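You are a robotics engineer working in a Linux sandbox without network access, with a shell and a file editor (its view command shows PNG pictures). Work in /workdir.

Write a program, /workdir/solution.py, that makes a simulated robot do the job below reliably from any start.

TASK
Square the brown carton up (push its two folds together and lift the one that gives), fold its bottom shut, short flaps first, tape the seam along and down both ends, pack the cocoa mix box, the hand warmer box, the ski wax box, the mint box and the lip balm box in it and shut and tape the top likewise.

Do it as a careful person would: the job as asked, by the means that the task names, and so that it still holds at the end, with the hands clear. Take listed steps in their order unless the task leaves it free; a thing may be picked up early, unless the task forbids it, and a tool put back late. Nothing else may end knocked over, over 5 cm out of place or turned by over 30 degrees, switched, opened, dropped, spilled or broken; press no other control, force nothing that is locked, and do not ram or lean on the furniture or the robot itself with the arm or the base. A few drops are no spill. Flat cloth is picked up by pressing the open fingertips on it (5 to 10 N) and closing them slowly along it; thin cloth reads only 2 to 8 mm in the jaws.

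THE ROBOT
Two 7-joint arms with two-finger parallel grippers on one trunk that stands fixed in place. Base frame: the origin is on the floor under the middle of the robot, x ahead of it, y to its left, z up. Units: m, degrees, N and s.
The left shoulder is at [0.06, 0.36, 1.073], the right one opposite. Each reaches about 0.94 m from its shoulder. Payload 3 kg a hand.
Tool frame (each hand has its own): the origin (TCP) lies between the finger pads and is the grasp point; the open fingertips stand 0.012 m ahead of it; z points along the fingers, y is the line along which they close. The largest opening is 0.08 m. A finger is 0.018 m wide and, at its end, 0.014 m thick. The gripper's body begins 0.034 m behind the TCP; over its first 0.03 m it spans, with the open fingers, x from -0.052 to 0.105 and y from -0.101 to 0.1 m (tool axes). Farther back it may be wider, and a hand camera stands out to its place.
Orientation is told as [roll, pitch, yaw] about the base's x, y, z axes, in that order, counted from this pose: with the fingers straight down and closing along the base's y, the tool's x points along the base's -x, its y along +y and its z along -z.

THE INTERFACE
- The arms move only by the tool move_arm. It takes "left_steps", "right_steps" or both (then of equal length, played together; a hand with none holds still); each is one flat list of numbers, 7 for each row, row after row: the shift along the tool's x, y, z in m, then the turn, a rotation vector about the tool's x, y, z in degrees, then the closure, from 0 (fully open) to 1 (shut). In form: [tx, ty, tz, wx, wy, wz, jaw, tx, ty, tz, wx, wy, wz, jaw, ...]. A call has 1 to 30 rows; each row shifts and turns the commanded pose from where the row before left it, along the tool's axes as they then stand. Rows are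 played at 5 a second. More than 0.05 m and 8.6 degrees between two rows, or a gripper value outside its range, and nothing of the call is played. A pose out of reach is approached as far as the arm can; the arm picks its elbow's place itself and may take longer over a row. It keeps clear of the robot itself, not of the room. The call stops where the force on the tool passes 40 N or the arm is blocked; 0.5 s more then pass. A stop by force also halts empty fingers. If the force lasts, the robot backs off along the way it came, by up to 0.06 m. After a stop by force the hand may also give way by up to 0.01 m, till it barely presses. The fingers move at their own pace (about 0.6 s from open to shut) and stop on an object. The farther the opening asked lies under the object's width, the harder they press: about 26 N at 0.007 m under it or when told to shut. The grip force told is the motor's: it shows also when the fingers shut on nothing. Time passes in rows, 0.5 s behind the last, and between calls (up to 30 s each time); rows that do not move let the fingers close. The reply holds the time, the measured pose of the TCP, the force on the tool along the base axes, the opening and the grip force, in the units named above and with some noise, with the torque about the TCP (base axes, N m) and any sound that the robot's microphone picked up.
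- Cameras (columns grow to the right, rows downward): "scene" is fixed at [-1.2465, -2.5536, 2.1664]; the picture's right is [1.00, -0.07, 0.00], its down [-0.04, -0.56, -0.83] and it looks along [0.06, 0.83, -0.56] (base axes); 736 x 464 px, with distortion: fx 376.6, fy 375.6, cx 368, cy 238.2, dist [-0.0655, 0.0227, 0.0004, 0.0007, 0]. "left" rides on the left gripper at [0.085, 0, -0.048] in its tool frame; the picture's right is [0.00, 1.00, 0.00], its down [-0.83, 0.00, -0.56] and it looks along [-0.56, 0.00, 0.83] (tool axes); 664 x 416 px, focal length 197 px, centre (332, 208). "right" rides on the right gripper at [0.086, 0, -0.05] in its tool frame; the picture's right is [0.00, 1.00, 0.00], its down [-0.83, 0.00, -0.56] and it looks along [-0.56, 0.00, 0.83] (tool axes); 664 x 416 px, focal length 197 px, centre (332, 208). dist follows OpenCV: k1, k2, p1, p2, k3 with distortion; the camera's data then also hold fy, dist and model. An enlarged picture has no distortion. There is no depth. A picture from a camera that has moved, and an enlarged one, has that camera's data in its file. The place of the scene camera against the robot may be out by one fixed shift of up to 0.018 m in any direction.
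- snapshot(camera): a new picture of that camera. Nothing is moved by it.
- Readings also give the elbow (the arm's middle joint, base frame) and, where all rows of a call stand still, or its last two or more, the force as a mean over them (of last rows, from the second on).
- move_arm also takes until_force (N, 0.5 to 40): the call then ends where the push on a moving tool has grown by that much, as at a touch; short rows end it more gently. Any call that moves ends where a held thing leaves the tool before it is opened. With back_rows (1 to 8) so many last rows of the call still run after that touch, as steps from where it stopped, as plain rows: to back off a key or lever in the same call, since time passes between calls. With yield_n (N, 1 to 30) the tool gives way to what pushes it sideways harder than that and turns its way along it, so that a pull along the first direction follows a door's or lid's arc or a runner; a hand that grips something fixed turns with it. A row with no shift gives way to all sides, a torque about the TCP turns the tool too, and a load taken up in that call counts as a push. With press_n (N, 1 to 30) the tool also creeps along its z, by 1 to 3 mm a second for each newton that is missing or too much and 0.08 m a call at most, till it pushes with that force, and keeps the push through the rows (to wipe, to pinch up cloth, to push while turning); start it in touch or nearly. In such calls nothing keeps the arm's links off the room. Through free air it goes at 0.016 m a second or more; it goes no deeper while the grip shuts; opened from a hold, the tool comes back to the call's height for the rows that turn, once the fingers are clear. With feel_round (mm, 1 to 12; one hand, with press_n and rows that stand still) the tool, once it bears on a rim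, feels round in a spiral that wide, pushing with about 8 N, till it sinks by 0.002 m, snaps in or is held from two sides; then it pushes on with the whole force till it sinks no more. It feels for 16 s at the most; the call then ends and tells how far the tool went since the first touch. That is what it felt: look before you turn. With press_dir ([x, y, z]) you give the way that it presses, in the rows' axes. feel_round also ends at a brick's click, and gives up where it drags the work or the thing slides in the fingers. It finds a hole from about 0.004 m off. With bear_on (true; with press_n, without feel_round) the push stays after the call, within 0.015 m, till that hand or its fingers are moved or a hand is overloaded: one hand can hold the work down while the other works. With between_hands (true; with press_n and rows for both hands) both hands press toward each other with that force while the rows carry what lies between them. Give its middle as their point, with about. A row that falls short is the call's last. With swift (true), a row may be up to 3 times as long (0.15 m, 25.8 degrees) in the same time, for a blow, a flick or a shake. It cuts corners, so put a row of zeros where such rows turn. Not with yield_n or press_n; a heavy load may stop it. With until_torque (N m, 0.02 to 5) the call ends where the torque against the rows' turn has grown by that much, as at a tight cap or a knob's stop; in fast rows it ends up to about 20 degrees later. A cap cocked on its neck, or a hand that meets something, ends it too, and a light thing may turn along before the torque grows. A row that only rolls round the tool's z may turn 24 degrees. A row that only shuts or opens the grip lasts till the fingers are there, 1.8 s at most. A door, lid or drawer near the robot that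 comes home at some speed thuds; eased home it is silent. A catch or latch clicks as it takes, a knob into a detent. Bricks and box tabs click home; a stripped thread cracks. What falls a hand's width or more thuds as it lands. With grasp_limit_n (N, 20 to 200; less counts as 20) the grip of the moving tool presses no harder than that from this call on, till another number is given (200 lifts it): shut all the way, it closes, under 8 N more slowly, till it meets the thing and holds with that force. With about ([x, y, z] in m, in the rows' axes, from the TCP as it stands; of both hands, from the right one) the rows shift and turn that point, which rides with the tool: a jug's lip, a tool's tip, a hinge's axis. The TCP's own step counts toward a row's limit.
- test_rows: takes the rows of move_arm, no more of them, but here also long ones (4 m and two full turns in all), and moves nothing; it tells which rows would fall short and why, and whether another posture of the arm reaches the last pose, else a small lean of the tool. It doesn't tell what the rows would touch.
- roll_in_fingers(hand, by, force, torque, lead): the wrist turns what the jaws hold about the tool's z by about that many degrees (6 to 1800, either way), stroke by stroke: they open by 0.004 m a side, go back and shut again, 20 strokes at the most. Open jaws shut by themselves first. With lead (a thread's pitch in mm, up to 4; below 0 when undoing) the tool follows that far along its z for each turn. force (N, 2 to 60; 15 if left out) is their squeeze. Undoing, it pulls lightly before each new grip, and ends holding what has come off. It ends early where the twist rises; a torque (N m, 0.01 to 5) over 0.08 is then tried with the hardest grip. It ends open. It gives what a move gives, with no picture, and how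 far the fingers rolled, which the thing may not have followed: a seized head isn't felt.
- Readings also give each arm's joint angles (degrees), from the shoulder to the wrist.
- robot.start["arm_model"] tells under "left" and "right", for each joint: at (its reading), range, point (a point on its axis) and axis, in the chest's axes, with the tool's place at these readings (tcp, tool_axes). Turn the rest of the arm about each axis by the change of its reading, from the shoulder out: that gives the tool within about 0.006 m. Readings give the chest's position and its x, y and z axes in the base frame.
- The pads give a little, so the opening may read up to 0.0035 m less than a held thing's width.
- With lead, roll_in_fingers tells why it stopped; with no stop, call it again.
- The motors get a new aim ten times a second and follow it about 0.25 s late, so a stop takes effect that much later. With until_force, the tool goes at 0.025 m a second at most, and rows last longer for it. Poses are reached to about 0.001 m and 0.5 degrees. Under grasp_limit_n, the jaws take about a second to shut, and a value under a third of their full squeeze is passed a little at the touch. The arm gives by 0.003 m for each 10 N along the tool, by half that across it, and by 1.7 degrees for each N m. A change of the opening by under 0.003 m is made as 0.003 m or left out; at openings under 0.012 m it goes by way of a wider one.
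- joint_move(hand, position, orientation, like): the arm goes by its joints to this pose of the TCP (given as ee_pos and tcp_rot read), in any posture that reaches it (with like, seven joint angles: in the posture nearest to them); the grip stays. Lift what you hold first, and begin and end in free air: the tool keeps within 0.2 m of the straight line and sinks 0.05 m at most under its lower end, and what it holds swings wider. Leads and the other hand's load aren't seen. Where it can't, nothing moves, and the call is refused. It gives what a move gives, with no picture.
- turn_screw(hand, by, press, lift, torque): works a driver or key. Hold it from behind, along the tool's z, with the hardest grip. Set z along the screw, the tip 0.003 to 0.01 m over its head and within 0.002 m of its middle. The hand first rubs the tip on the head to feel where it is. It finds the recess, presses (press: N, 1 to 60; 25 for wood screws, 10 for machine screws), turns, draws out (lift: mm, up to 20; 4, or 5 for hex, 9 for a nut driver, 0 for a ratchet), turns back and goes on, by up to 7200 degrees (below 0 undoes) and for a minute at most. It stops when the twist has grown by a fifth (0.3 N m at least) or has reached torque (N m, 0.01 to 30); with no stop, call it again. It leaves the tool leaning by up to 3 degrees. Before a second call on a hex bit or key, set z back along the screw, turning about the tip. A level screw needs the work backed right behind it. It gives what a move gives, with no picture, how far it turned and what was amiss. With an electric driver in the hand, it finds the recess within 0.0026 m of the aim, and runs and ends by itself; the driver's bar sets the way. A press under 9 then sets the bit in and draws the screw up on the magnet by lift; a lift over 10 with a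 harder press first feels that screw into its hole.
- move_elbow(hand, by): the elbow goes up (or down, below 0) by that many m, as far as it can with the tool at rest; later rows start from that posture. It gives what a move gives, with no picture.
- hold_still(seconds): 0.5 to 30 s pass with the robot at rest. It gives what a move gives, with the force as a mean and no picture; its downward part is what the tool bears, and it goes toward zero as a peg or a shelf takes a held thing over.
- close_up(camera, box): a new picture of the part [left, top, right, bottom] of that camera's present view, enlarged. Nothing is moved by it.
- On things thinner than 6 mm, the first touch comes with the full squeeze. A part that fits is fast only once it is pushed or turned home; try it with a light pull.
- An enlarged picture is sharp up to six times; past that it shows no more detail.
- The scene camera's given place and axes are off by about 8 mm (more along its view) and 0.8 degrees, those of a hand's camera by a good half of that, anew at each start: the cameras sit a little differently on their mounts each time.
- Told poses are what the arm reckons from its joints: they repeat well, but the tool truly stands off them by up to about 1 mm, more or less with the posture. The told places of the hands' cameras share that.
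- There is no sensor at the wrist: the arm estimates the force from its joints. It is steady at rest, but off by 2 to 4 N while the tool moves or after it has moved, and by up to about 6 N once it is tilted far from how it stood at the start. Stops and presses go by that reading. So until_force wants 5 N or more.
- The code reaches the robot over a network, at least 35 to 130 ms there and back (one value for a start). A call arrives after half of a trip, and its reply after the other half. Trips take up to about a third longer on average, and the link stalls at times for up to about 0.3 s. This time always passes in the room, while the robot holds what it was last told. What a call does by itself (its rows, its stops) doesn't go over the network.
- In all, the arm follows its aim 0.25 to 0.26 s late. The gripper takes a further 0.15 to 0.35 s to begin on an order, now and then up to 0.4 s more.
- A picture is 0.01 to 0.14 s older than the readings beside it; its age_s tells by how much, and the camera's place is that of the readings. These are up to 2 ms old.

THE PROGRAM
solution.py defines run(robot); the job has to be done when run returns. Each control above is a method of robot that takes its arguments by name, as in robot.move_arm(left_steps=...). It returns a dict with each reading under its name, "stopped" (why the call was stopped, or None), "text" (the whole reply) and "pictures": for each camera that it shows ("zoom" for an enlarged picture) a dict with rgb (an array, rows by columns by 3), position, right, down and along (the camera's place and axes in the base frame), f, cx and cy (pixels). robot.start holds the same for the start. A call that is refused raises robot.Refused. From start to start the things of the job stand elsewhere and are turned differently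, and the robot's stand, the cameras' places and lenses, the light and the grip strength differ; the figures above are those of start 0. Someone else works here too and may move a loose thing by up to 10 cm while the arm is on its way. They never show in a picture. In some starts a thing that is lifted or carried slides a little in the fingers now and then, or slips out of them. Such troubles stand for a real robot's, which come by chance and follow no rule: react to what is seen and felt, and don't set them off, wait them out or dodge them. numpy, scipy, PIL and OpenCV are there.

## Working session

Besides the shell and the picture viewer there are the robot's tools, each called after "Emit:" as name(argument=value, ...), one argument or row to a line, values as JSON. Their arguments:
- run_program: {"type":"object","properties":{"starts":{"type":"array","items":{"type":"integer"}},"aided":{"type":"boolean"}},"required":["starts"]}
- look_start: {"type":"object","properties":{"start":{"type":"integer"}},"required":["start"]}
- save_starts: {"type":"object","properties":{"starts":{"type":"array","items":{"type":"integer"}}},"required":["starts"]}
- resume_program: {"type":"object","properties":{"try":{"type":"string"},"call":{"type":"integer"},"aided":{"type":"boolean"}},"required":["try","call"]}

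Start 0 reads:
time: 0.0
left_ee_pos: [0.5488, 0.2326, 1.0577]
left_tcp_rot: [0.0, 0.0, 0.1]
left_force: [0.0, 0.0, 0.0]
left_ft_torque: [0.0, 0.0, 0.0]
left_grip_width: 0.08
left_grasp_force: 0.0
left_joint angles: [8.0, -6.4, 6.5, 128.1, 0.9, 58.3, 14.0]
left_elbow: [0.1049, 0.3441, 1.3959]
right_ee_pos: [0.5019, -0.2142, 1.059]
right_tcp_rot: [0.0, 0.0, 0.0]
right_force: [0.0, 0.0, 0.0]
right_ft_torque: [0.0, 0.0, 0.0]
right_grip_width: 0.08
right_grasp_force: 0.0
right_joint angles: [11.2, -13.3, 6.8, 135.2, 1.8, 58.0, 16.9]
right_elbow: [0.065, -0.349, 1.399]
chest position: [-0.0001, -0.0001, 1.073]
chest axes: [[1.0, -0.0004, 0.0], [0.0004, 1.0, 0.0], [0.0, 0.0, 1.0]]
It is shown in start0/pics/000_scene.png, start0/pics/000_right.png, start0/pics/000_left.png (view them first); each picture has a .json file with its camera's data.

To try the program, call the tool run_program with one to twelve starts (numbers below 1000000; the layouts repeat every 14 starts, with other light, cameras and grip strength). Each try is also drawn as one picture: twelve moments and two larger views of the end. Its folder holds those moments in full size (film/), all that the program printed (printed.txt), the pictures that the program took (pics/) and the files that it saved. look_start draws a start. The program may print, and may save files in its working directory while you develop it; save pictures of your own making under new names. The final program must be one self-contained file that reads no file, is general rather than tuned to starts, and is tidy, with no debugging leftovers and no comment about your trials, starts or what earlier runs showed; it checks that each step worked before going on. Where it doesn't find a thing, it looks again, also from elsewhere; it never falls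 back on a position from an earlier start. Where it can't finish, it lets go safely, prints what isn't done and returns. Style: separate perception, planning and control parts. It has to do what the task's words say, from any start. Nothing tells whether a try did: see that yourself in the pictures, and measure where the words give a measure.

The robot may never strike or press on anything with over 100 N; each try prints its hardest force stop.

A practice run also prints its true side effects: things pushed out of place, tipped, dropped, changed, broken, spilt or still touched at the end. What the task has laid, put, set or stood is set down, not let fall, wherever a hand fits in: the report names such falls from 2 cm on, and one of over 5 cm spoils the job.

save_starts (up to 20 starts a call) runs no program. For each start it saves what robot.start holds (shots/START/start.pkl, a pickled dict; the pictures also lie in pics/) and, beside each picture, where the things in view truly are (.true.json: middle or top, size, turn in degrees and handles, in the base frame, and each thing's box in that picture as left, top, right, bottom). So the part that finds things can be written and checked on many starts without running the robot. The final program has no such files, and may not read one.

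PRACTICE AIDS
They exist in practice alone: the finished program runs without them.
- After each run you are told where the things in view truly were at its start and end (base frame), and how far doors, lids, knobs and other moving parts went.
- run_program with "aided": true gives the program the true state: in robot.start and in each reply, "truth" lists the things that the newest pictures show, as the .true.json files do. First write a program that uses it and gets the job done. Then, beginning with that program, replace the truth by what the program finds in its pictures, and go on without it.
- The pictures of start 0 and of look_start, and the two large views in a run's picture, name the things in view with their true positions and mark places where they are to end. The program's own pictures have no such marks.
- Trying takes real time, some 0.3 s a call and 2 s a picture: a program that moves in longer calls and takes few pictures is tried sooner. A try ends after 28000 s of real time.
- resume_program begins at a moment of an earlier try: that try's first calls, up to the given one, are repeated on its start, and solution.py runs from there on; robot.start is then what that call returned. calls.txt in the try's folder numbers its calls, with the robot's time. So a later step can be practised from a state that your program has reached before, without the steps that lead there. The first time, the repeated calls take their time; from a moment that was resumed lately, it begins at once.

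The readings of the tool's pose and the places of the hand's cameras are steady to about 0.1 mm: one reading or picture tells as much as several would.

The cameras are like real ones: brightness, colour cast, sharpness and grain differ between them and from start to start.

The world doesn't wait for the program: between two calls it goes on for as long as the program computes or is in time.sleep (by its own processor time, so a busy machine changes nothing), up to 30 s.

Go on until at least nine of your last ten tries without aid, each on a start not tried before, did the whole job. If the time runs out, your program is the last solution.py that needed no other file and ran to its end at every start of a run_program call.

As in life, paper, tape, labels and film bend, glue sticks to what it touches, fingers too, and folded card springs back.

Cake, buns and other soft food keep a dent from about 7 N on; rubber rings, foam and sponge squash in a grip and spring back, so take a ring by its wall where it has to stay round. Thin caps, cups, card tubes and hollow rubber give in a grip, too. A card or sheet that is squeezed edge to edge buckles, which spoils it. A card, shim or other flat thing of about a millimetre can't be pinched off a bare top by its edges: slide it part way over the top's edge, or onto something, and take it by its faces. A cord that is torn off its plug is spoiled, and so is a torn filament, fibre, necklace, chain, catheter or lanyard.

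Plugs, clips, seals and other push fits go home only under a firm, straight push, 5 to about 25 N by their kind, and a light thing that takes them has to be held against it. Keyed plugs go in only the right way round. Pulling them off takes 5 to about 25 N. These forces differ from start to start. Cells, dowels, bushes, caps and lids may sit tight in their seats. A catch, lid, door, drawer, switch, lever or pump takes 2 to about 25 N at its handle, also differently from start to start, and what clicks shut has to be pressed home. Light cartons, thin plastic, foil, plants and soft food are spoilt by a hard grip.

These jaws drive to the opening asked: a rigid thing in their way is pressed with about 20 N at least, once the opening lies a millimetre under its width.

```bash
cd /workdir; ls -laR . | head -50; cat start0/pics/*.json; nproc; free -g; python3 -c "import sys, numpy, scipy, cv2; print(sys.version, numpy.__version__, scipy.__version__, cv2.__version__)"; pip list 2>/dev/null
```

```text
.:
total 16
drwxr-xr-x  4 agent agent 4096 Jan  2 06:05 .
drwxr-xr-x 22 root  root  4096 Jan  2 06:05 ..
drwxr-xr-x  2 agent agent 4096 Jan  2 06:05 pics
drwxr-xr-x  3 agent agent 4096 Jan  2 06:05 start0

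./pics:
total 8
drwxr-xr-x 2 agent agent 4096 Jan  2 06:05 .
drwxr-xr-x 4 agent agent 4096 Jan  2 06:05 ..

./start0:
total 12
drwxr-xr-x 3 agent agent 4096 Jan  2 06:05 .
drwxr-xr-x 4 agent agent 4096 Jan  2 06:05 ..
drwxr-xr-x 2 agent agent 4096 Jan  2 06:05 pics

./start0/pics:
total 1296
drwxr-xr-x 2 agent agent   4096 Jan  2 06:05 .
drwxr-xr-x 3 agent agent   4096 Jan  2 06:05 ..
-rw-r--r-- 1 agent agent    195 Jan  1  1970 000_left.json
-rw-r--r-- 1 agent agent 343292 Jan  1  1970 000_left.png
-rw-r--r-- 1 agent agent    194 Jan  1  1970 000_right.json
-rw-r--r-- 1 agent agent 392291 Jan  1  1970 000_right.png
-rw-r--r-- 1 agent agent    278 Jan  1  1970 000_scene.json
-rw-r--r-- 1 agent agent 568011 Jan  1  1970 000_scene.png
{"position": [0.4644, 0.2339, 1.1051], "right": [-0.0025, 1.0, 0.0005], "down": [0.8273, 0.0018, 0.5619], "along": [0.5619, 0.0018, -0.8273], "f": 197.0, "cx": 332.0, "cy": 208.0, "age_s": 0.039}{"position": [0.4156, -0.2156, 1.1103], "right": [-0.0008, 1.0, 0.001], "down": [0.8268, 0.0002, 0.5625], "along": [0.5625, 0.0012, -0.8268], "f": 197.0, "cx": 332.0, "cy": 208.0, "age_s": 0.04}{"position": [-1.2465, -2.5536, 2.1664], "right": [0.9977, -0.0684, 0.0], "down": [-0.0383, -0.5579, -0.8291], "along": [0.0567, 0.8271, -0.5592], "f": 376.6, "cx": 368.0, "cy": 238.2, "fy": 375.6, "dist": [-0.0655, 0.0227, 0.0004, 0.0007, 0], "model": "radial", "age_s": 0.024}2
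               total        used        free      shared  buff/cache   available
Mem:               3           0           3           0           0           3
Swap:              0           0           0
3.13.15 (main, Aug  5 2026, 12:25:43) [GCC 15.3.0] 2.3.5 1.16.1 4.12.0
```

View /workdir/start0/pics/000_scene.png

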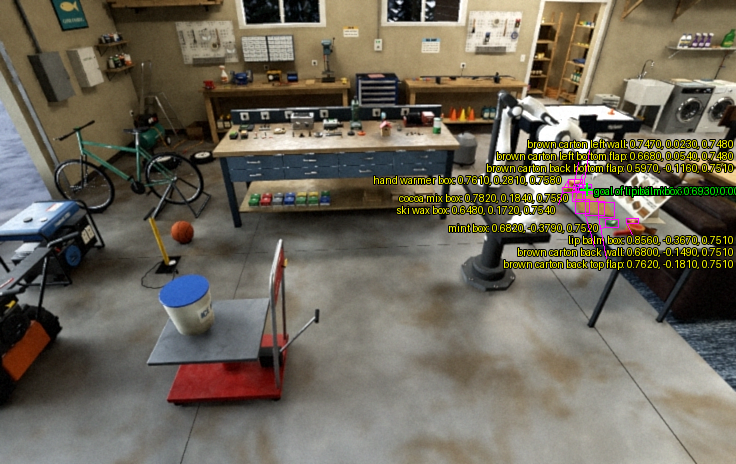

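View /workdir/start0/pics/000_right.png

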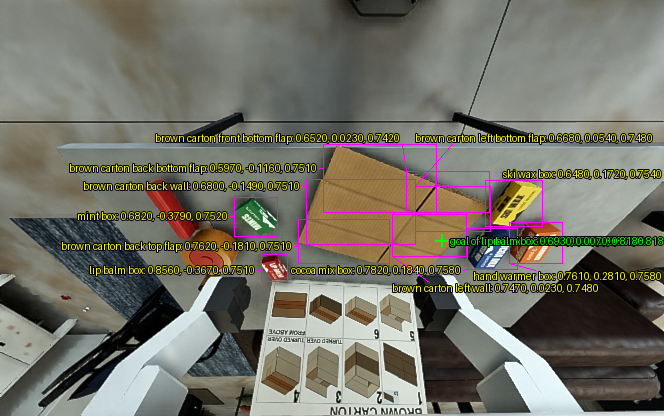

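View /workdir/start0/pics/000_left.png

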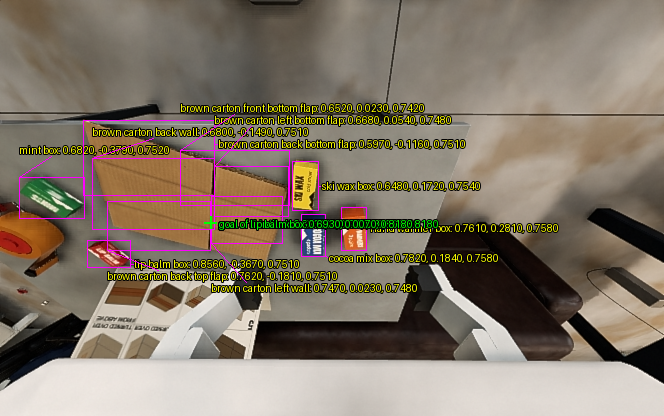

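Emit:
save_starts(
  starts=[0,1,2,3,4,5,6,7,8,9,10,11,12,13],
)

```text
shots/0: start.pkl, pics/000_scene.true.json, pics/000_right.true.json, pics/000_left.true.json
shots/1: start.pkl, pics/000_scene.true.json, pics/000_right.true.json, pics/000_left.true.json
shots/2: start.pkl, pics/000_scene.true.json, pics/000_right.true.json, pics/000_left.true.json
shots/3: start.pkl, pics/000_scene.true.json, pics/000_right.true.json, pics/000_left.true.json
shots/4: start.pkl, pics/000_scene.true.json, pics/000_right.true.json, pics/000_left.true.json
shots/5: start.pkl, pics/000_scene.true.json, pics/000_right.true.json, pics/000_left.true.json
shots/6: start.pkl, pics/000_scene.true.json, pics/000_right.true.json, pics/000_left.true.json
shots/7: start.pkl, pics/000_scene.true.json, pics/000_right.true.json, pics/000_left.true.json
shots/8: start.pkl, pics/000_scene.true.json, pics/000_right.true.json, pics/000_left.true.json
shots/9: start.pkl, pics/000_scene.true.json, pics/000_right.true.json, pics/000_left.true.json
shots/10: start.pkl, pics/000_scene.true.json, pics/000_right.true.json, pics/000_left.true.json
shots/11: start.pkl, pics/000_scene.true.json, pics/000_right.true.json, pics/000_left.true.json
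shots/12: start.pkl, pics/000_scene.true.json, pics/000_right.true.json, pics/000_left.true.json
shots/13: start.pkl, pics/000_scene.true.json, pics/000_right.true.json, pics/000_left.true.json
```

Emit:
look_start(
  start=1,
)

```text
time: 0.0
left_ee_pos: [0.5681, 0.1753, 1.08]
left_tcp_rot: [0.0, 0.0, -0.1]
left_force: [0.0, 0.0, 0.0]
left_ft_torque: [0.0, 0.0, 0.0]
left_grip_width: 0.08
left_grasp_force: 0.0
left_joint angles: [14.5, -1.5, 5.5, 119.0, 0.2, 62.6, 19.8]
left_elbow: [0.1289, 0.3339, 1.3909]
right_ee_pos: [0.5625, -0.3035, 1.0396]
right_tcp_rot: [0.0, 0.0, 0.0]
right_force: [0.0, 0.0, 0.0]
right_ft_torque: [0.0, 0.0, 0.0]
right_grip_width: 0.08
right_grasp_force: 0.1
right_joint angles: [3.3, -5.1, 3.1, 129.4, 0.4, 55.7, 6.1]
right_elbow: [0.114, -0.3531, 1.3949]
chest position: [0.0, -0.0001, 1.073]
chest axes: [[1.0, 0.0, 0.0], [0.0, 1.0, 0.0], [0.0, 0.0, 1.0]]
pictures: runs/002_start1/pics/000_scene.png, runs/002_start1/pics/000_right.png, runs/002_start1/pics/000_left.png
```

```bash
cd /workdir; ls -R shots/0 runs; python3 - <<'E'
import json,pickle
for c in ['scene','right','left']:
    d=json.load(open(f'shots/0/pics/000_{c}.true.json'))
    print(c)
    if isinstance(d,list):
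        for t in d: print('  ',t)
    else:
        for k,v in d.items():
            if isinstance(v,list):
                print(k)
                for t in v: print('   ',t)
            else: print(k,v)
s=pickle.load(open('shots/0/start.pkl','rb'))
for k,v in s.items():
    if k!='pictures': print(k, v)
print({k:{a:(b.shape if hasattr(b,'shape') else b) for a,b in v.items()} for k,v in s['pictures'].items()})
E
```

```text
runs:
002_start1

runs/002_start1:
pics

runs/002_start1/pics:
000_left.json
000_left.png
000_right.json
000_right.png
000_scene.json
000_scene.png

shots/0:
pics
start.pkl

shots/0/pics:
000_left.json
000_left.png
000_left.true.json
000_right.json
000_right.png
000_right.true.json
000_scene.json
000_scene.png
000_scene.true.json
scene
time_s 0.0
things
    {'name': 'cocoa mix box', 'centre': [0.782, 0.184, 0.758], 'size': [0.105, 0.052, 0.036], 'yaw': -2.0, 'tilt': 0, 'foot_top_z': [0.74, 0.776], 'box': [575, 184, 591, 191]}
    {'name': 'brown carton inside', 'top': [0.693, 0.007, 0.818], 'size': [0.208, 0.138], 'yaw': -111.0}
    {'name': 'hand warmer box', 'centre': [0.761, 0.281, 0.758], 'size': [0.1, 0.052, 0.036], 'yaw': 7.0, 'tilt': 0, 'foot_top_z': [0.74, 0.776], 'box': [568, 179, 582, 187]}
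    {'name': 'ski wax box', 'centre': [0.648, 0.172, 0.754], 'size': [0.095, 0.045, 0.028], 'yaw': 171.0, 'tilt': 0, 'foot_top_z': [0.74, 0.768], 'box': [562, 187, 576, 192]}
    {'name': 'mint box', 'centre': [0.682, -0.379, 0.752], 'size': [0.08, 0.046, 0.024], 'yaw': -148.0, 'tilt': 0, 'foot_top_z': [0.74, 0.764], 'box': [605, 219, 618, 227]}
    {'name': 'lip balm box', 'centre': [0.856, -0.367, 0.751], 'size': [0.075, 0.04, 0.022], 'yaw': 16.0, 'tilt': 0, 'foot_top_z': [0.74, 0.762], 'box': [626, 218, 638, 223]}
    {'name': 'brown carton back bottom flap', 'centre': [0.597, -0.116, 0.751], 'handles': [[0.556, -0.139, 0.751]], 'moves': 'turns', 'axis': [-0.37, -0.93, 0.0], 'pivot': [0.632, -0.13, 0.751], 'now': 0.0, 'shut_open': [90.0, 0.0], 'box': [575, 199, 589, 213]}
    {'name': 'brown carton back wall', 'centre': [0.68, -0.149, 0.751], 'moves': 'turns', 'axis': [-0.93, 0.37, 0.0], 'pivot': [0.639, -0.251, 0.749], 'now': 178.0, 'shut_open': [90.0, 0.0], 'box': [585, 201, 604, 215]}
    {'name': 'brown carton left bottom flap', 'centre': [0.668, 0.054, 0.748], 'handles': [[0.632, 0.043, 0.749]], 'moves': 'turns', 'axis': [-0.36, -0.93, 0.03], 'pivot': [0.704, 0.04, 0.748], 'now': 0.0, 'shut_open': [90.0, 0.0], 'box': [572, 192, 585, 201]}
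    {'name': 'brown carton front bottom flap', 'centre': [0.652, 0.023, 0.742], 'handles': [[0.637, 0.067, 0.742]], 'moves': 'turns', 'axis': [0.37, 0.93, 0.0], 'pivot': [0.687, 0.009, 0.742], 'now': 0.0, 'shut_open': [90.0, 0.0]}
    {'name': 'brown carton back top flap', 'centre': [0.762, -0.181, 0.751], 'handles': [[0.79, -0.192, 0.751]], 'moves': 'turns', 'axis': [0.37, 0.93, 0.0], 'pivot': [0.727, -0.167, 0.751], 'now': 0.0, 'shut_open': [90.0, 0.0], 'box': [598, 202, 614, 217]}
    {'name': 'brown carton left wall', 'centre': [0.747, 0.023, 0.748], 'moves': 'turns', 'axis': [-0.93, 0.37, 0.0], 'pivot': [0.72, -0.046, 0.749], 'now': 2.0, 'shut_open': [90.0, 0.0], 'box': [582, 193, 597, 201]}
right
time_s 0.0
things
    {'name': 'cocoa mix box', 'centre': [0.782, 0.184, 0.758], 'size': [0.105, 0.052, 0.036], 'yaw': -2.0, 'tilt': 0, 'foot_top_z': [0.74, 0.776], 'box': [467, 228, 517, 269]}
    {'name': 'brown carton inside', 'top': [0.693, 0.007, 0.818], 'size': [0.208, 0.138], 'yaw': -111.0}
    {'name': 'hand warmer box', 'centre': [0.761, 0.281, 0.758], 'size': [0.1, 0.052, 0.036], 'yaw': 7.0, 'tilt': 0, 'foot_top_z': [0.74, 0.776], 'box': [509, 222, 562, 263]}
    {'name': 'ski wax box', 'centre': [0.648, 0.172, 0.754], 'size': [0.095, 0.045, 0.028], 'yaw': 171.0, 'tilt': 0, 'foot_top_z': [0.74, 0.768], 'box': [485, 180, 542, 226]}
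    {'name': 'mint box', 'centre': [0.682, -0.379, 0.752], 'size': [0.08, 0.046, 0.024], 'yaw': -148.0, 'tilt': 0, 'foot_top_z': [0.74, 0.764], 'box': [234, 197, 277, 236]}
    {'name': 'lip balm box', 'centre': [0.856, -0.367, 0.751], 'size': [0.075, 0.04, 0.022], 'yaw': 16.0, 'tilt': 0, 'foot_top_z': [0.74, 0.762], 'box': [261, 254, 287, 281]}
    {'name': 'brown carton back bottom flap', 'centre': [0.597, -0.116, 0.751], 'handles': [[0.556, -0.139, 0.751]], 'moves': 'turns', 'axis': [-0.37, -0.93, 0.0], 'pivot': [0.632, -0.13, 0.751], 'now': 0.0, 'shut_open': [90.0, 0.0], 'box': [323, 144, 436, 212]}
    {'name': 'brown carton back wall', 'centre': [0.68, -0.149, 0.751], 'moves': 'turns', 'axis': [-0.93, 0.37, 0.0], 'pivot': [0.639, -0.251, 0.749], 'now': 178.0, 'shut_open': [90.0, 0.0], 'box': [306, 179, 415, 244]}
    {'name': 'brown carton left bottom flap', 'centre': [0.668, 0.054, 0.748], 'handles': [[0.632, 0.043, 0.749]], 'moves': 'turns', 'axis': [-0.36, -0.93, 0.03], 'pivot': [0.704, 0.04, 0.748], 'now': 0.0, 'shut_open': [90.0, 0.0], 'box': [415, 186, 490, 231]}
    {'name': 'brown carton front bottom flap', 'centre': [0.652, 0.023, 0.742], 'handles': [[0.637, 0.067, 0.742]], 'moves': 'turns', 'axis': [0.37, 0.93, 0.0], 'pivot': [0.687, 0.009, 0.742], 'now': 0.0, 'shut_open': [90.0, 0.0], 'box': [406, 171, 489, 212]}
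    {'name': 'brown carton back top flap', 'centre': [0.762, -0.181, 0.751], 'handles': [[0.79, -0.192, 0.751]], 'moves': 'turns', 'axis': [0.37, 0.93, 0.0], 'pivot': [0.727, -0.167, 0.751], 'now': 0.0, 'shut_open': [90.0, 0.0], 'box': [298, 219, 389, 263]}
    {'name': 'brown carton left wall', 'centre': [0.747, 0.023, 0.748], 'moves': 'turns', 'axis': [-0.93, 0.37, 0.0], 'pivot': [0.72, -0.046, 0.749], 'now': 2.0, 'shut_open': [90.0, 0.0], 'box': [392, 214, 466, 256]}
left
time_s 0.0
things
    {'name': 'cocoa mix box', 'centre': [0.782, 0.184, 0.758], 'size': [0.105, 0.052, 0.036], 'yaw': -2.0, 'tilt': 0, 'foot_top_z': [0.74, 0.776], 'box': [301, 214, 325, 256]}
    {'name': 'brown carton inside', 'top': [0.693, 0.007, 0.818], 'size': [0.208, 0.138], 'yaw': -111.0}
    {'name': 'hand warmer box', 'centre': [0.761, 0.281, 0.758], 'size': [0.1, 0.052, 0.036], 'yaw': 7.0, 'tilt': 0, 'foot_top_z': [0.74, 0.776], 'box': [341, 207, 366, 250]}
    {'name': 'ski wax box', 'centre': [0.648, 0.172, 0.754], 'size': [0.095, 0.045, 0.028], 'yaw': 171.0, 'tilt': 0, 'foot_top_z': [0.74, 0.768], 'box': [292, 161, 318, 210]}
    {'name': 'mint box', 'centre': [0.682, -0.379, 0.752], 'size': [0.08, 0.046, 0.024], 'yaw': -148.0, 'tilt': 0, 'foot_top_z': [0.74, 0.764], 'box': [19, 177, 84, 218]}
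    {'name': 'lip balm box', 'centre': [0.856, -0.367, 0.751], 'size': [0.075, 0.04, 0.022], 'yaw': 16.0, 'tilt': 0, 'foot_top_z': [0.74, 0.762], 'box': [87, 240, 130, 267]}
    {'name': 'brown carton back bottom flap', 'centre': [0.597, -0.116, 0.751], 'handles': [[0.556, -0.139, 0.751]], 'moves': 'turns', 'axis': [-0.37, -0.93, 0.0], 'pivot': [0.632, -0.13, 0.751], 'now': 0.0, 'shut_open': [90.0, 0.0], 'box': [83, 120, 214, 195]}
    {'name': 'brown carton back wall', 'centre': [0.68, -0.149, 0.751], 'moves': 'turns', 'axis': [-0.93, 0.37, 0.0], 'pivot': [0.639, -0.251, 0.749], 'now': 178.0, 'shut_open': [90.0, 0.0], 'box': [92, 158, 214, 229]}
    {'name': 'brown carton left bottom flap', 'centre': [0.668, 0.054, 0.748], 'handles': [[0.632, 0.043, 0.749]], 'moves': 'turns', 'axis': [-0.36, -0.93, 0.03], 'pivot': [0.704, 0.04, 0.748], 'now': 0.0, 'shut_open': [90.0, 0.0], 'box': [214, 166, 288, 216]}
    {'name': 'brown carton front bottom flap', 'centre': [0.652, 0.023, 0.742], 'handles': [[0.637, 0.067, 0.742]], 'moves': 'turns', 'axis': [0.37, 0.93, 0.0], 'pivot': [0.687, 0.009, 0.742], 'now': 0.0, 'shut_open': [90.0, 0.0], 'box': [180, 150, 289, 205]}
    {'name': 'brown carton back top flap', 'centre': [0.762, -0.181, 0.751], 'handles': [[0.79, -0.192, 0.751]], 'moves': 'turns', 'axis': [0.37, 0.93, 0.0], 'pivot': [0.727, -0.167, 0.751], 'now': 0.0, 'shut_open': [90.0, 0.0], 'box': [107, 201, 210, 250]}
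    {'name': 'brown carton left wall', 'centre': [0.747, 0.023, 0.748], 'moves': 'turns', 'axis': [-0.93, 0.37, 0.0], 'pivot': [0.72, -0.046, 0.749], 'now': 2.0, 'shut_open': [90.0, 0.0], 'box': [211, 196, 282, 243]}
stopped None
text time: 0.0
left_ee_pos: [0.5488, 0.2326, 1.0577]
left_tcp_rot: [0.0, 0.0, 0.1]
left_force: [0.0, 0.0, 0.0]
left_ft_torque: [0.0, 0.0, 0.0]
left_grip_width: 0.08
left_grasp_force: 0.0
left_joint angles: [8.0, -6.4, 6.5, 128.1, 0.9, 58.3, 14.0]
left_elbow: [0.1049, 0.3441, 1.3959]
right_ee_pos: [0.5019, -0.2142, 1.059]
right_tcp_rot: [0.0, 0.0, 0.0]
right_force: [0.0, 0.0, 0.0]
right_ft_torque: [0.0, 0.0, 0.0]
right_grip_width: 0.08
right_grasp_force: 0.0
right_joint angles: [11.2, -13.3, 6.8, 135.2, 1.8, 58.0, 16.9]
right_elbow: [0.065, -0.349, 1.399]
chest position: [-0.0001, -0.0001, 1.073]
chest axes: [[1.0, -0.0004, 0.0], [0.0004, 1.0, 0.0], [0.0, 0.0, 1.0]]
time 0.0
left_ee_pos [0.5488, 0.2326, 1.0577]
left_tcp_rot [0.0, 0.0, 0.1]
left_force [0.0, 0.0, 0.0]
left_ft_torque [0.0, 0.0, 0.0]
left_grip_width 0.08
left_grasp_force 0.0
left_joint angles [8.0, -6.4, 6.5, 128.1, 0.9, 58.3, 14.0]
left_elbow [0.1049, 0.3441, 1.3959]
right_ee_pos [0.5019, -0.2142, 1.059]
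right_tcp_rot [0.0, 0.0, 0.0]
right_force [0.0, 0.0, 0.0]
right_ft_torque [0.0, 0.0, 0.0]
right_grip_width 0.08
right_grasp_force 0.0
right_joint angles [11.2, -13.3, 6.8, 135.2, 1.8, 58.0, 16.9]
right_elbow [0.065, -0.349, 1.399]
chest position [-0.0001, -0.0001, 1.073]
chest axes [[1.0, -0.0004, 0.0], [0.0004, 1.0, 0.0], [0.0, 0.0, 1.0]]
arm_model {'left': {'at': [7.97, -6.4, 6.46, 128.05, 0.87, 58.33, 14.01], 'range': [[-164.0, 164.0], [-99.0, 99.0], [-164.0, 164.0], [6.0, 174.0], [-164.0, 164.0], [-33.0, 179.0], [-209.0, 119.0]], 'point': [[0.06, 0.36, 0.0], [0.06, 0.36, 0.0], [0.0251, 0.3649, 0.314], [0.1045, 0.3444, 0.3232], [0.4634, 0.254, 0.1917], [0.4634, 0.254, 0.1917], [0.5488, 0.2328, 0.0847]], 'axis': [[0.0, 0.0, -1.0], [0.1387, 0.9903, 0.0], [0.1105, -0.0155, -0.9938], [0.2485, 0.9686, 0.0125], [-0.8259, 0.2051, 0.5252], [0.2408, 0.9706, -0.0003], [0.0003, 0.0003, 1.0]], 'slides': [False, False, False, False, False, False, False], 'tcp': [0.5487, 0.2328, -0.0153], 'tool_axes': [[-1.0, -0.0014, 0.0003], [-0.0014, 1.0, -0.0003], [-0.0003, -0.0003, -1.0]]}, 'right': {'at': [11.19, -13.33, 6.81, 135.21, 1.85, 58.02, 16.86], 'range': [[-164.0, 164.0], [-99.0, 99.0], [-164.0, 164.0], [6.0, 174.0], [-164.0, 164.0], [-33.0, 179.0], [-209.0, 119.0]], 'point': [[0.06, -0.36, 0.0], [0.06, -0.36, 0.0], [-0.0115, -0.3741, 0.3075], [0.0648, -0.3491, 0.3264], [0.4176, -0.2395, 0.1931], [0.4176, -0.2395, 0.1931], [0.5019, -0.214, 0.0861]], 'axis': [[0.0, 0.0, 1.0], [-0.1941, 0.981, 0.0], [-0.2262, -0.0448, 0.9731], [-0.306, 0.9517, -0.0273], [0.812, 0.2459, -0.5293], [-0.2898, 0.9571, 0.0], [0.0004, 0.0002, -1.0]], 'slides': [False, False, False, False, False, False, False], 'tcp': [0.502, -0.2139, -0.0139], 'tool_axes': [[-1.0, 0.0004, -0.0004], [0.0004, 1.0, 0.0002], [0.0004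, 0.0002, -1.0]]}}
{'scene': {'position': (3,), 'right': (3,), 'down': (3,), 'along': (3,), 'f': 376.6, 'cx': 368.0, 'cy': 238.2, 'fy': 375.6, 'dist': (5,), 'model': 'radial', 'age_s': 0.024, 'rgb': (464, 736, 3)}, 'right': {'position': (3,), 'right': (3,), 'down': (3,), 'along': (3,), 'f': 197.0, 'cx': 332.0, 'cy': 208.0, 'age_s': 0.04, 'rgb': (416, 664, 3)}, 'left': {'position': (3,), 'right': (3,), 'down': (3,), 'along': (3,), 'f': 197.0, 'cx': 332.0, 'cy': 208.0, 'age_s': 0.039, 'rgb': (416, 664, 3)}}
```

```bash
cd /workdir; mkdir -p dev v; python3 - <<'E'
import json,pickle,cv2,numpy as np
ims=[]
for i in range(14):
    s=pickle.load(open(f'shots/{i}/start.pkl','rb'))
    r=s['pictures']['right']['rgb'][::-1,::-1].copy(); l=s['pictures']['left']['rgb'][::-1,::-1].copy()
    im=np.hstack([l,r]); cv2.putText(im,str(i),(10,30),0,1,(255,0,0),2)
    ims.append(im)
for k in range(0,14,4):
    cv2.imwrite(f'v/starts{k}.png',np.vstack(ims[k:k+4])[:,:,::-1])
for i in range(14):
    T={}
    for c in ['scene','right','left']:
        for t in json.load(open(f'shots/{i}/pics/000_{c}.true.json'))['things']:
            T[t['name']]=t
    print('---',i)
    for n,t in T.items():
        if 'size' in t: print('  ',n,t.get('centre',t.get('top')),t['size'],t['yaw'])
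        elif 'wall' in n: print('  ',n,t['centre'],t['pivot'],t['axis'],t['now'])
E
```

```text
--- 0
   cocoa mix box [0.782, 0.184, 0.758] [0.105, 0.052, 0.036] -2.0
   brown carton inside [0.693, 0.007, 0.818] [0.208, 0.138] -111.0
   hand warmer box [0.761, 0.281, 0.758] [0.1, 0.052, 0.036] 7.0
   ski wax box [0.648, 0.172, 0.754] [0.095, 0.045, 0.028] 171.0
   mint box [0.682, -0.379, 0.752] [0.08, 0.046, 0.024] -148.0
   lip balm box [0.856, -0.367, 0.751] [0.075, 0.04, 0.022] 16.0
   brown carton back wall [0.68, -0.149, 0.751] [0.639, -0.251, 0.749] [-0.93, 0.37, 0.0] 178.0
   brown carton left wall [0.747, 0.023, 0.748] [0.72, -0.046, 0.749] [-0.93, 0.37, 0.0] 2.0
--- 1
   cocoa mix box [0.849, 0.264, 0.758] [0.105, 0.052, 0.036] -6.0
   brown carton inside [0.669, -0.079, 0.818] [0.208, 0.138] -101.0
   hand warmer box [0.692, 0.3, 0.758] [0.1, 0.052, 0.036] -97.0
   ski wax box [0.732, 0.169, 0.754] [0.095, 0.045, 0.028] -167.0
   mint box [0.666, -0.411, 0.752] [0.08, 0.046, 0.024] -19.0
   lip balm box [0.867, -0.255, 0.751] [0.075, 0.04, 0.022] 98.0
   brown carton back wall [0.685, -0.234, 0.751] [0.664, -0.342, 0.749] [-0.98, 0.19, 0.0] 178.0
   brown carton left wall [0.719, -0.052, 0.748] [0.705, -0.126, 0.749] [-0.98, 0.19, 0.0] 2.0
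   red tape gun [0.8, -0.545, 0.769] [0.307, 0.125, 0.058] 3.0
--- 2
   cocoa mix box [0.808, 0.173, 0.758] [0.105, 0.052, 0.036] 16.0
   brown carton inside [0.694, 0.0, 0.818] [0.208, 0.138] -94.0
   hand warmer box [0.797, 0.358, 0.758] [0.1, 0.052, 0.036] 83.0
   ski wax box [0.679, 0.274, 0.754] [0.095, 0.045, 0.028] 168.0
   mint box [0.651, -0.325, 0.752] [0.08, 0.046, 0.024] 24.0
   lip balm box [0.774, -0.324, 0.751] [0.075, 0.04, 0.022] 139.0
   brown carton back wall [0.729, -0.153, 0.751] [0.722, -0.262, 0.749] [-1.0, 0.07, 0.0] 178.0
   brown carton left wall [0.741, 0.032, 0.748] [0.736, -0.043, 0.749] [-1.0, 0.07, 0.0] 2.0
   red tape gun [0.834, -0.473, 0.769] [0.307, 0.125, 0.058] -12.0
--- 3
   brown carton [0.679, 0.067, 0.742] [0.22, 0.101, 0.004] -81.0
   cocoa mix box [0.898, 0.119, 0.758] [0.105, 0.052, 0.036] 177.0
   brown carton inside [0.635, 0.06, 0.818] [0.208, 0.138] -81.0
   hand warmer box [0.858, 0.254, 0.758] [0.1, 0.052, 0.036] 3.0
   ski wax box [0.712, 0.27, 0.754] [0.095, 0.045, 0.028] 112.0
   mint box [0.772, -0.265, 0.752] [0.08, 0.046, 0.024] 131.0
   lip balm box [0.588, -0.274, 0.751] [0.075, 0.04, 0.022] -33.0
   brown carton back wall [0.703, -0.081, 0.751] [0.72, -0.189, 0.749] [-0.99, -0.16, 0.0] 178.0
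   brown carton left wall [0.673, 0.102, 0.748] [0.685, 0.028, 0.749] [-0.99, -0.16, 0.0] 2.0
   red tape gun [0.743, -0.401, 0.769] [0.307, 0.125, 0.058] 2.0
--- 4
   cocoa mix box [0.884, 0.185, 0.758] [0.105, 0.052, 0.036] 113.0
   brown carton inside [0.677, -0.024, 0.818] [0.208, 0.138] -102.0
   hand warmer box [0.758, 0.17, 0.758] [0.1, 0.052, 0.036] -166.0
   ski wax box [0.665, 0.261, 0.754] [0.095, 0.045, 0.028] -163.0
   mint box [0.653, -0.345, 0.752] [0.08, 0.046, 0.024] 127.0
   lip balm box [0.859, -0.377, 0.751] [0.075, 0.04, 0.022] 153.0
   brown carton back wall [0.69, -0.179, 0.751] [0.667, -0.287, 0.749] [-0.98, 0.2, 0.0] 178.0
   brown carton left wall [0.727, 0.002, 0.748] [0.712, -0.072, 0.749] [-0.98, 0.2, 0.0] 2.0
--- 5
   brown carton [0.722, -0.046, 0.742] [0.22, 0.101, 0.004] -89.0
   cocoa mix box [0.803, 0.141, 0.758] [0.105, 0.052, 0.036] 126.0
   brown carton inside [0.678, -0.047, 0.818] [0.208, 0.138] -89.0
   hand warmer box [0.748, 0.326, 0.758] [0.1, 0.052, 0.036] 120.0
   ski wax box [0.673, 0.176, 0.754] [0.095, 0.045, 0.028] -122.0
   mint box [0.762, -0.386, 0.752] [0.08, 0.046, 0.024] -169.0
   lip balm box [0.857, -0.359, 0.751] [0.075, 0.04, 0.022] 71.0
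   brown carton back wall [0.725, -0.196, 0.751] [0.728, -0.306, 0.749] [-1.0, -0.02, 0.0] 178.0
   brown carton left wall [0.722, -0.011, 0.748] [0.723, -0.086, 0.749] [-1.0, -0.02, 0.0] 2.0
   red tape gun [0.712, -0.542, 0.769] [0.307, 0.125, 0.058] 4.0
--- 6
   cocoa mix box [0.863, 0.242, 0.758] [0.105, 0.052, 0.036] 4.0
   brown carton inside [0.669, 0.093, 0.818] [0.208, 0.138] -106.0
   hand warmer box [0.724, 0.287, 0.758] [0.1, 0.052, 0.036] 5.0
   ski wax box [0.594, 0.288, 0.754] [0.095, 0.045, 0.028] 97.0
   mint box [0.751, -0.291, 0.752] [0.08, 0.046, 0.024] 48.0
   lip balm box [0.892, -0.193, 0.751] [0.075, 0.04, 0.022] -94.0
   brown carton back wall [0.67, -0.064, 0.751] [0.64, -0.169, 0.749] [-0.96, 0.28, 0.0] 178.0
   red tape gun [0.711, -0.431, 0.769] [0.307, 0.125, 0.058] 6.0
   brown carton left wall [0.722, 0.114, 0.748] [0.701, 0.042, 0.749] [-0.96, 0.28, 0.0] 2.0
   leaflet [1.055, -0.1, 0.873] [0.42, 0.193, 0.265] -92.0
--- 7
   cocoa mix box [0.813, 0.282, 0.758] [0.105, 0.052, 0.036] -103.0
   brown carton inside [0.666, 0.018, 0.818] [0.208, 0.138] -108.0
   hand warmer box [0.639, 0.277, 0.758] [0.1, 0.052, 0.036] -156.0
   ski wax box [0.701, 0.181, 0.754] [0.095, 0.045, 0.028] 1.0
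   mint box [0.604, -0.312, 0.752] [0.08, 0.046, 0.024] 21.0
   lip balm box [0.898, -0.24, 0.751] [0.075, 0.04, 0.022] -64.0
   brown carton back wall [0.661, -0.138, 0.751] [0.627, -0.243, 0.749] [-0.95, 0.31, 0.0] 178.0
   brown carton left wall [0.719, 0.037, 0.748] [0.696, -0.034, 0.749] [-0.95, 0.31, 0.0] 2.0
   red tape gun [0.744, -0.477, 0.769] [0.307, 0.125, 0.058] -12.0
--- 8
   cocoa mix box [0.772, 0.151, 0.758] [0.105, 0.052, 0.036] -81.0
   brown carton inside [0.705, -0.045, 0.818] [0.208, 0.138] -90.0
   hand warmer box [0.749, 0.282, 0.758] [0.1, 0.052, 0.036] -86.0
   ski wax box [0.61, 0.178, 0.754] [0.095, 0.045, 0.028] -111.0
   mint box [0.69, -0.38, 0.752] [0.08, 0.046, 0.024] 4.0
   lip balm box [0.832, -0.359, 0.751] [0.075, 0.04, 0.022] 32.0
   brown carton back wall [0.75, -0.195, 0.751] [0.75, -0.305, 0.749] [-1.0, 0.0, 0.0] 178.0
   red tape gun [0.743, -0.501, 0.769] [0.307, 0.125, 0.058] 2.0
   brown carton left wall [0.75, -0.01, 0.748] [0.75, -0.085, 0.749] [-1.0, 0.0, 0.0] 2.0
--- 9
   cocoa mix box [0.899, 0.164, 0.758] [0.105, 0.052, 0.036] 90.0
   brown carton inside [0.672, 0.02, 0.818] [0.208, 0.138] -93.0
   hand warmer box [0.608, 0.223, 0.758] [0.1, 0.052, 0.036] -82.0
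   ski wax box [0.784, 0.203, 0.754] [0.095, 0.045, 0.028] -53.0
   mint box [0.71, -0.298, 0.752] [0.08, 0.046, 0.024] 3.0
   lip balm box [0.838, -0.31, 0.751] [0.075, 0.04, 0.022] 138.0
   brown carton back wall [0.709, -0.133, 0.751] [0.703, -0.242, 0.749] [-1.0, 0.05, 0.0] 178.0
   brown carton left wall [0.719, 0.052, 0.748] [0.715, -0.023, 0.749] [-1.0, 0.05, 0.0] 2.0
   red tape gun [0.716, -0.469, 0.769] [0.307, 0.125, 0.058] 11.0
--- 10
   brown carton [0.675, -0.023, 0.742] [0.22, 0.101, 0.004] -92.0
   cocoa mix box [0.814, 0.254, 0.758] [0.105, 0.052, 0.036] 174.0
   brown carton inside [0.631, -0.021, 0.818] [0.208, 0.138] -92.0
   hand warmer box [0.706, 0.267, 0.758] [0.1, 0.052, 0.036] -96.0
   ski wax box [0.68, 0.14, 0.754] [0.095, 0.045, 0.028] -4.0
   mint box [0.592, -0.378, 0.752] [0.08, 0.046, 0.024] 150.0
   lip balm box [0.851, -0.339, 0.751] [0.075, 0.04, 0.022] -61.0
   brown carton back wall [0.67, -0.173, 0.751] [0.666, -0.283, 0.749] [-1.0, 0.04, 0.0] 178.0
   red tape gun [0.743, -0.501, 0.769] [0.307, 0.125, 0.058] 2.0
   brown carton left wall [0.676, 0.012, 0.748] [0.674, -0.063, 0.749] [-1.0, 0.04, 0.0] 2.0
--- 11
   cocoa mix box [0.89, 0.333, 0.758] [0.105, 0.052, 0.036] 73.0
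   brown carton inside [0.692, 0.081, 0.818] [0.208, 0.138] -106.0
   hand warmer box [0.629, 0.368, 0.758] [0.1, 0.052, 0.036] 169.0
   ski wax box [0.637, 0.256, 0.754] [0.095, 0.045, 0.028] -30.0
   mint box [0.682, -0.296, 0.752] [0.08, 0.046, 0.024] 27.0
   lip balm box [0.855, -0.244, 0.751] [0.075, 0.04, 0.022] -109.0
   brown carton back wall [0.694, -0.076, 0.751] [0.664, -0.181, 0.749] [-0.96, 0.27, 0.0] 178.0
   red tape gun [0.713, -0.423, 0.769] [0.307, 0.125, 0.058] -2.0
   brown carton left wall [0.745, 0.102, 0.748] [0.724, 0.03, 0.749] [-0.96, 0.27, 0.0] 2.0
--- 12
   cocoa mix box [0.89, 0.273, 0.758] [0.105, 0.052, 0.036] 105.0
   brown carton inside [0.686, -0.006, 0.818] [0.208, 0.138] -112.0
   hand warmer box [0.656, 0.341, 0.758] [0.1, 0.052, 0.036] 40.0
   ski wax box [0.691, 0.203, 0.754] [0.095, 0.045, 0.028] 26.0
   mint box [0.601, -0.346, 0.752] [0.08, 0.046, 0.024] -3.0
   lip balm box [0.907, -0.228, 0.751] [0.075, 0.04, 0.022] -169.0
   brown carton back wall [0.671, -0.162, 0.751] [0.63, -0.264, 0.749] [-0.93, 0.37, 0.0] 178.0
   brown carton left wall [0.74, 0.01, 0.748] [0.712, -0.06, 0.749] [-0.93, 0.37, 0.0] 2.0
   red tape gun [0.78, -0.477, 0.769] [0.307, 0.125, 0.058] -5.0
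--- 13
   brown carton [0.731, -0.002, 0.742] [0.22, 0.101, 0.004] -99.0
   cocoa mix box [0.866, 0.187, 0.758] [0.105, 0.052, 0.036] -17.0
   brown carton inside [0.687, 0.005, 0.818] [0.208, 0.138] -99.0
   hand warmer box [0.672, 0.302, 0.758] [0.1, 0.052, 0.036] -157.0
   ski wax box [0.637, 0.188, 0.754] [0.095, 0.045, 0.028] 47.0
   mint box [0.763, -0.333, 0.752] [0.08, 0.046, 0.024] -29.0
   lip balm box [0.88, -0.3, 0.751] [0.075, 0.04, 0.022] -141.0
   brown carton left wall [0.736, 0.032, 0.748] [0.724, -0.042, 0.749] [-0.99, 0.16, 0.0] 2.0
```

View /workdir/v/starts0.png

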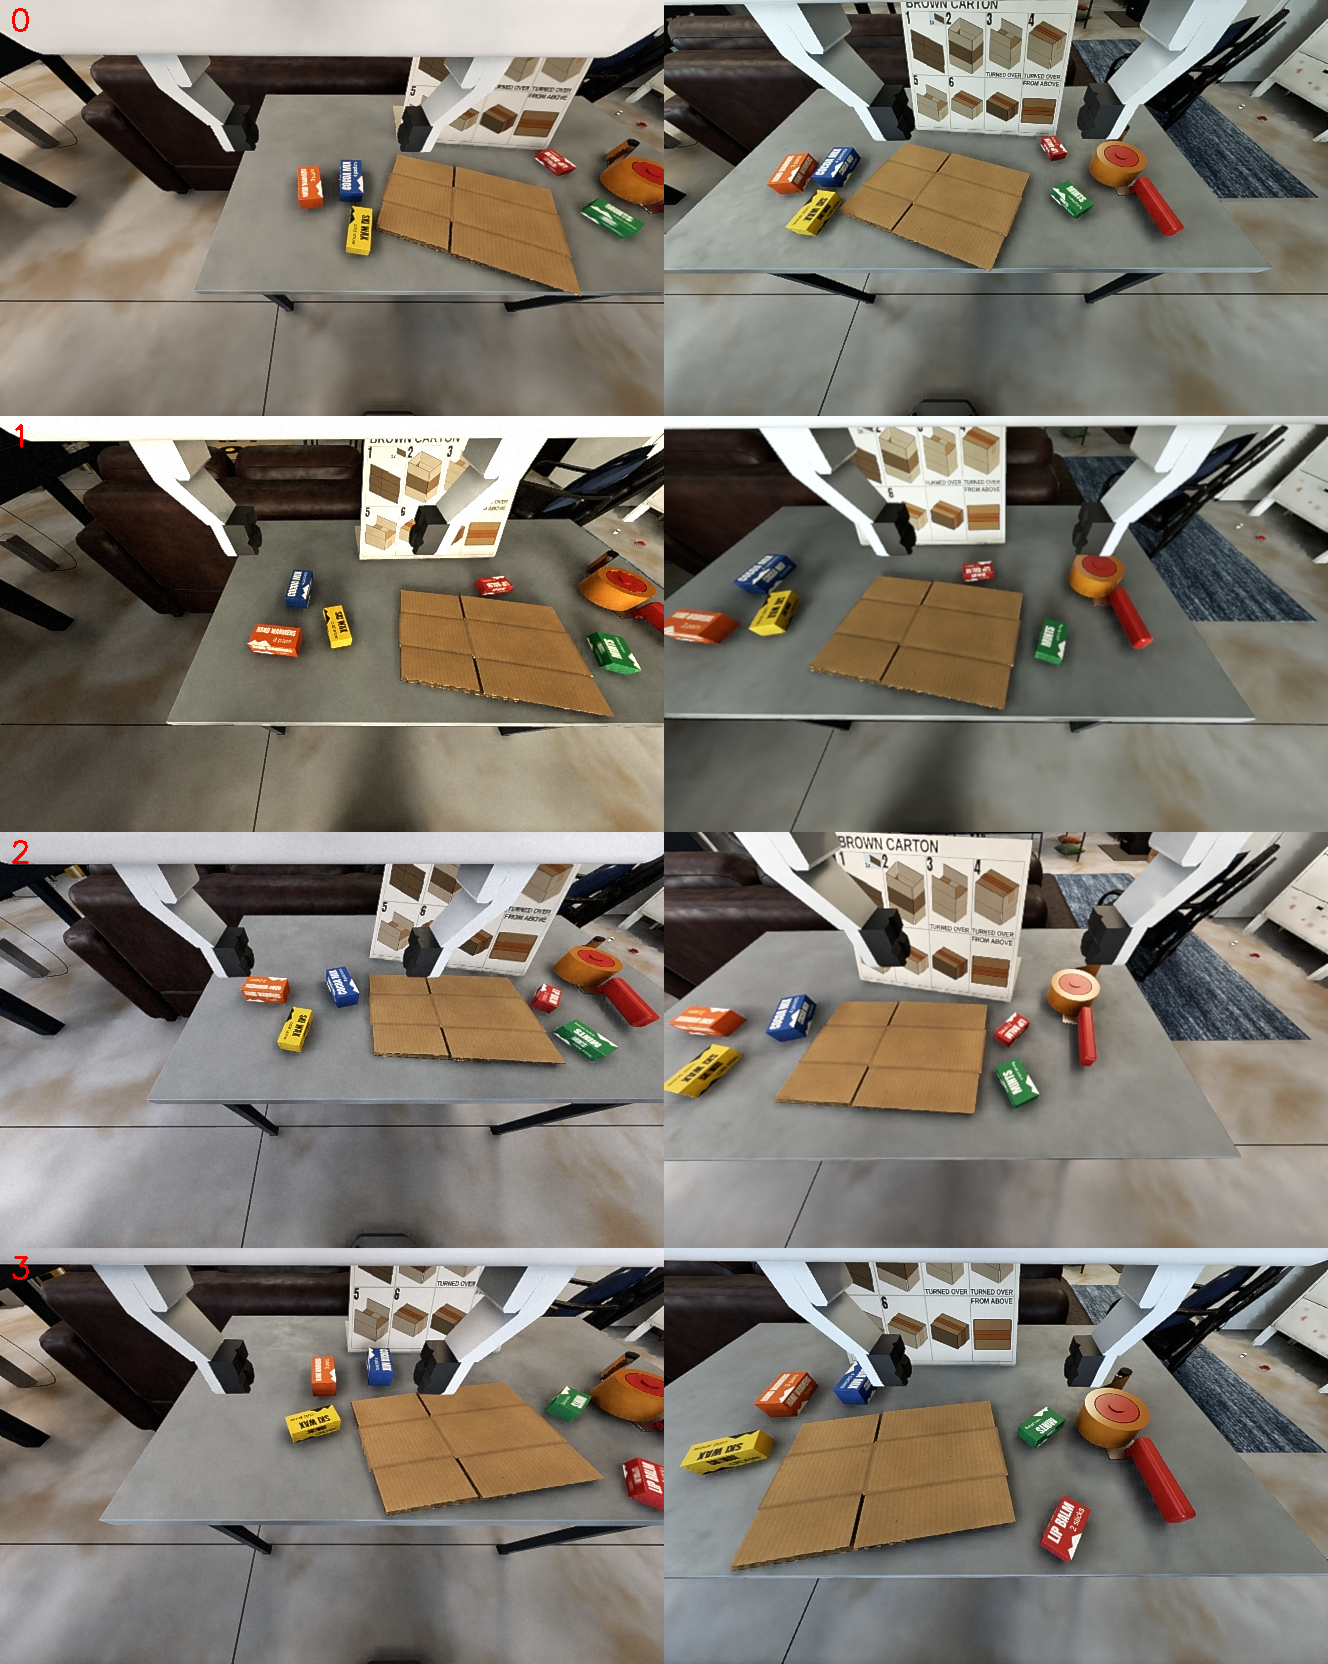

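```bash
cd /workdir; cat > dev/base0.py <<'E'
import numpy as np, cv2, json
from scipy.spatial.transform import Rotation as Rot
R0=np.diag([-1.,1,-1])
def rpy(r=0,p=0,y=0): return Rot.from_euler('xyz',[r,p,y],degrees=True).as_matrix()@R0
def torpy(R): return Rot.from_matrix(R@R0).as_euler('xyz',degrees=True)
def unit(v): v=np.asarray(v,float); return v/np.linalg.norm(v)
def frame(z,y):
    z=unit(z); y=np.asarray(y,float); y=unit(y-z*(y@z)); return np.column_stack([np.cross(y,z),y,z])
class Bot:
    def __init__(s,robot):
        s.r=robot; s.last=robot.start; s.jaw={'left':0.,'right':0.}
        s.truth=robot.start.get('truth')
    def pose(s,h): return np.array(s.last[h+'_ee_pos']), rpy(*s.last[h+'_tcp_rot'])
    def take(s,res):
        if 'left_ee_pos' in res or 'right_ee_pos' in res:
            s.last={**s.last,**res}
        if 'truth' in res: s.truth=res['truth']
        return res
    def rows(s,h,ways,n):
        p,R=s.pose(h); out=[]
        for (q,Q,j),k in zip(ways,n):
            rv=Rot.from_matrix(R.T@Q).as_rotvec()
            p0,Ra=p,R
            for i in range(1,k+1):
                pn=p0+(q-p0)*i/k; Rn=Ra@Rot.from_rotvec(rv*i/k).as_matrix()
                out.append(list(R.T@(pn-p))+list(Rot.from_matrix(R.T@Rn).as_rotvec(degrees=True))+[j])
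                p,R=pn,Rn
        return out
    def go(s,step=0.04,turn=8,**kw):
        hs={h:kw.pop(h) for h in ('left','right') if h in kw}
        W={}
        for h,ws in hs.items():
            if not isinstance(ws,list): ws=[ws]
            p,R=s.pose(h); j=s.jaw[h]; L=[]
            for w in ws:
                if w[0] is not None: p=np.array(w[0],float)
                if len(w)>1 and w[1] is not None: R=w[1]
                if len(w)>2 and w[2] is not None: j=w[2]
                L.append((p,R,j))
            W[h]=L; s.jaw[h]=j
        m=len(next(iter(W.values()))); n=[1]*m
        for h,L in W.items():
            p,R=s.pose(h)
            for i,(q,Q,j) in enumerate(L):
                n[i]=max(n[i],int(np.ceil(np.linalg.norm(q-p)/step)),int(np.ceil(np.degrees(Rot.from_matrix(R.T@Q).magnitude())/turn)))
                p,R=q,Q
        rows={h:s.rows(h,L,n) for h,L in W.items()}
        N=sum(n)
        for a in range(0,N,30):
            res=s.take(s.r.move_arm(**{h+'_steps':[float(x) for r in rr[a:a+30] for x in r] for h,rr in rows.items()},**kw))
            if res['stopped']: print('STOP',res['stopped']); break
        return res
def save(name,pic):
    cv2.imwrite(name+'.png',np.asarray(pic['rgb'])[:,:,::-1])
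    json.dump({k:(np.asarray(v).tolist()) for k,v in pic.items() if k!='rgb'},open(name+'.json','w'))
E
cat dev/base0.py - > solution.py <<'E'
import time
def run(robot):
    b=Bot(robot)
    print(robot.start['truth'])
    print([a for a in dir(robot) if not a.startswith('_')])
    t=time.time()
    r=robot.close_up(camera='scene',box=[470,80,690,300]); print(r['text'],r.keys(),time.time()-t)
    r=b.go(right=([0.72,-0.1,1.0],rpy(0,-35,0))); print(r['text'],r.keys(),r['pictures'].keys(),time.time()-t)
    r=robot.snapshot(camera='right'); print(r['text'],time.time()-t)
    r=robot.close_up(camera='right',box=[182,60,482,300]); print(r['text'],time.time()-t)
    r=b.go(right=([0.8,-0.52,0.93],rpy(0,0,0)),left=([0.6,0.1,0.9],rpy(0,0,0))); print(r['text'],time.time()-t)
    r=robot.snapshot(camera='right')
    r=robot.close_up(camera='right',box=[182,60,482,300])
    r=robot.snapshot(camera='left')
    r=robot.close_up(camera='scene',box=[530,130,660,260])
    print(r.get('truth'))
E
```

```text
(no output)
```

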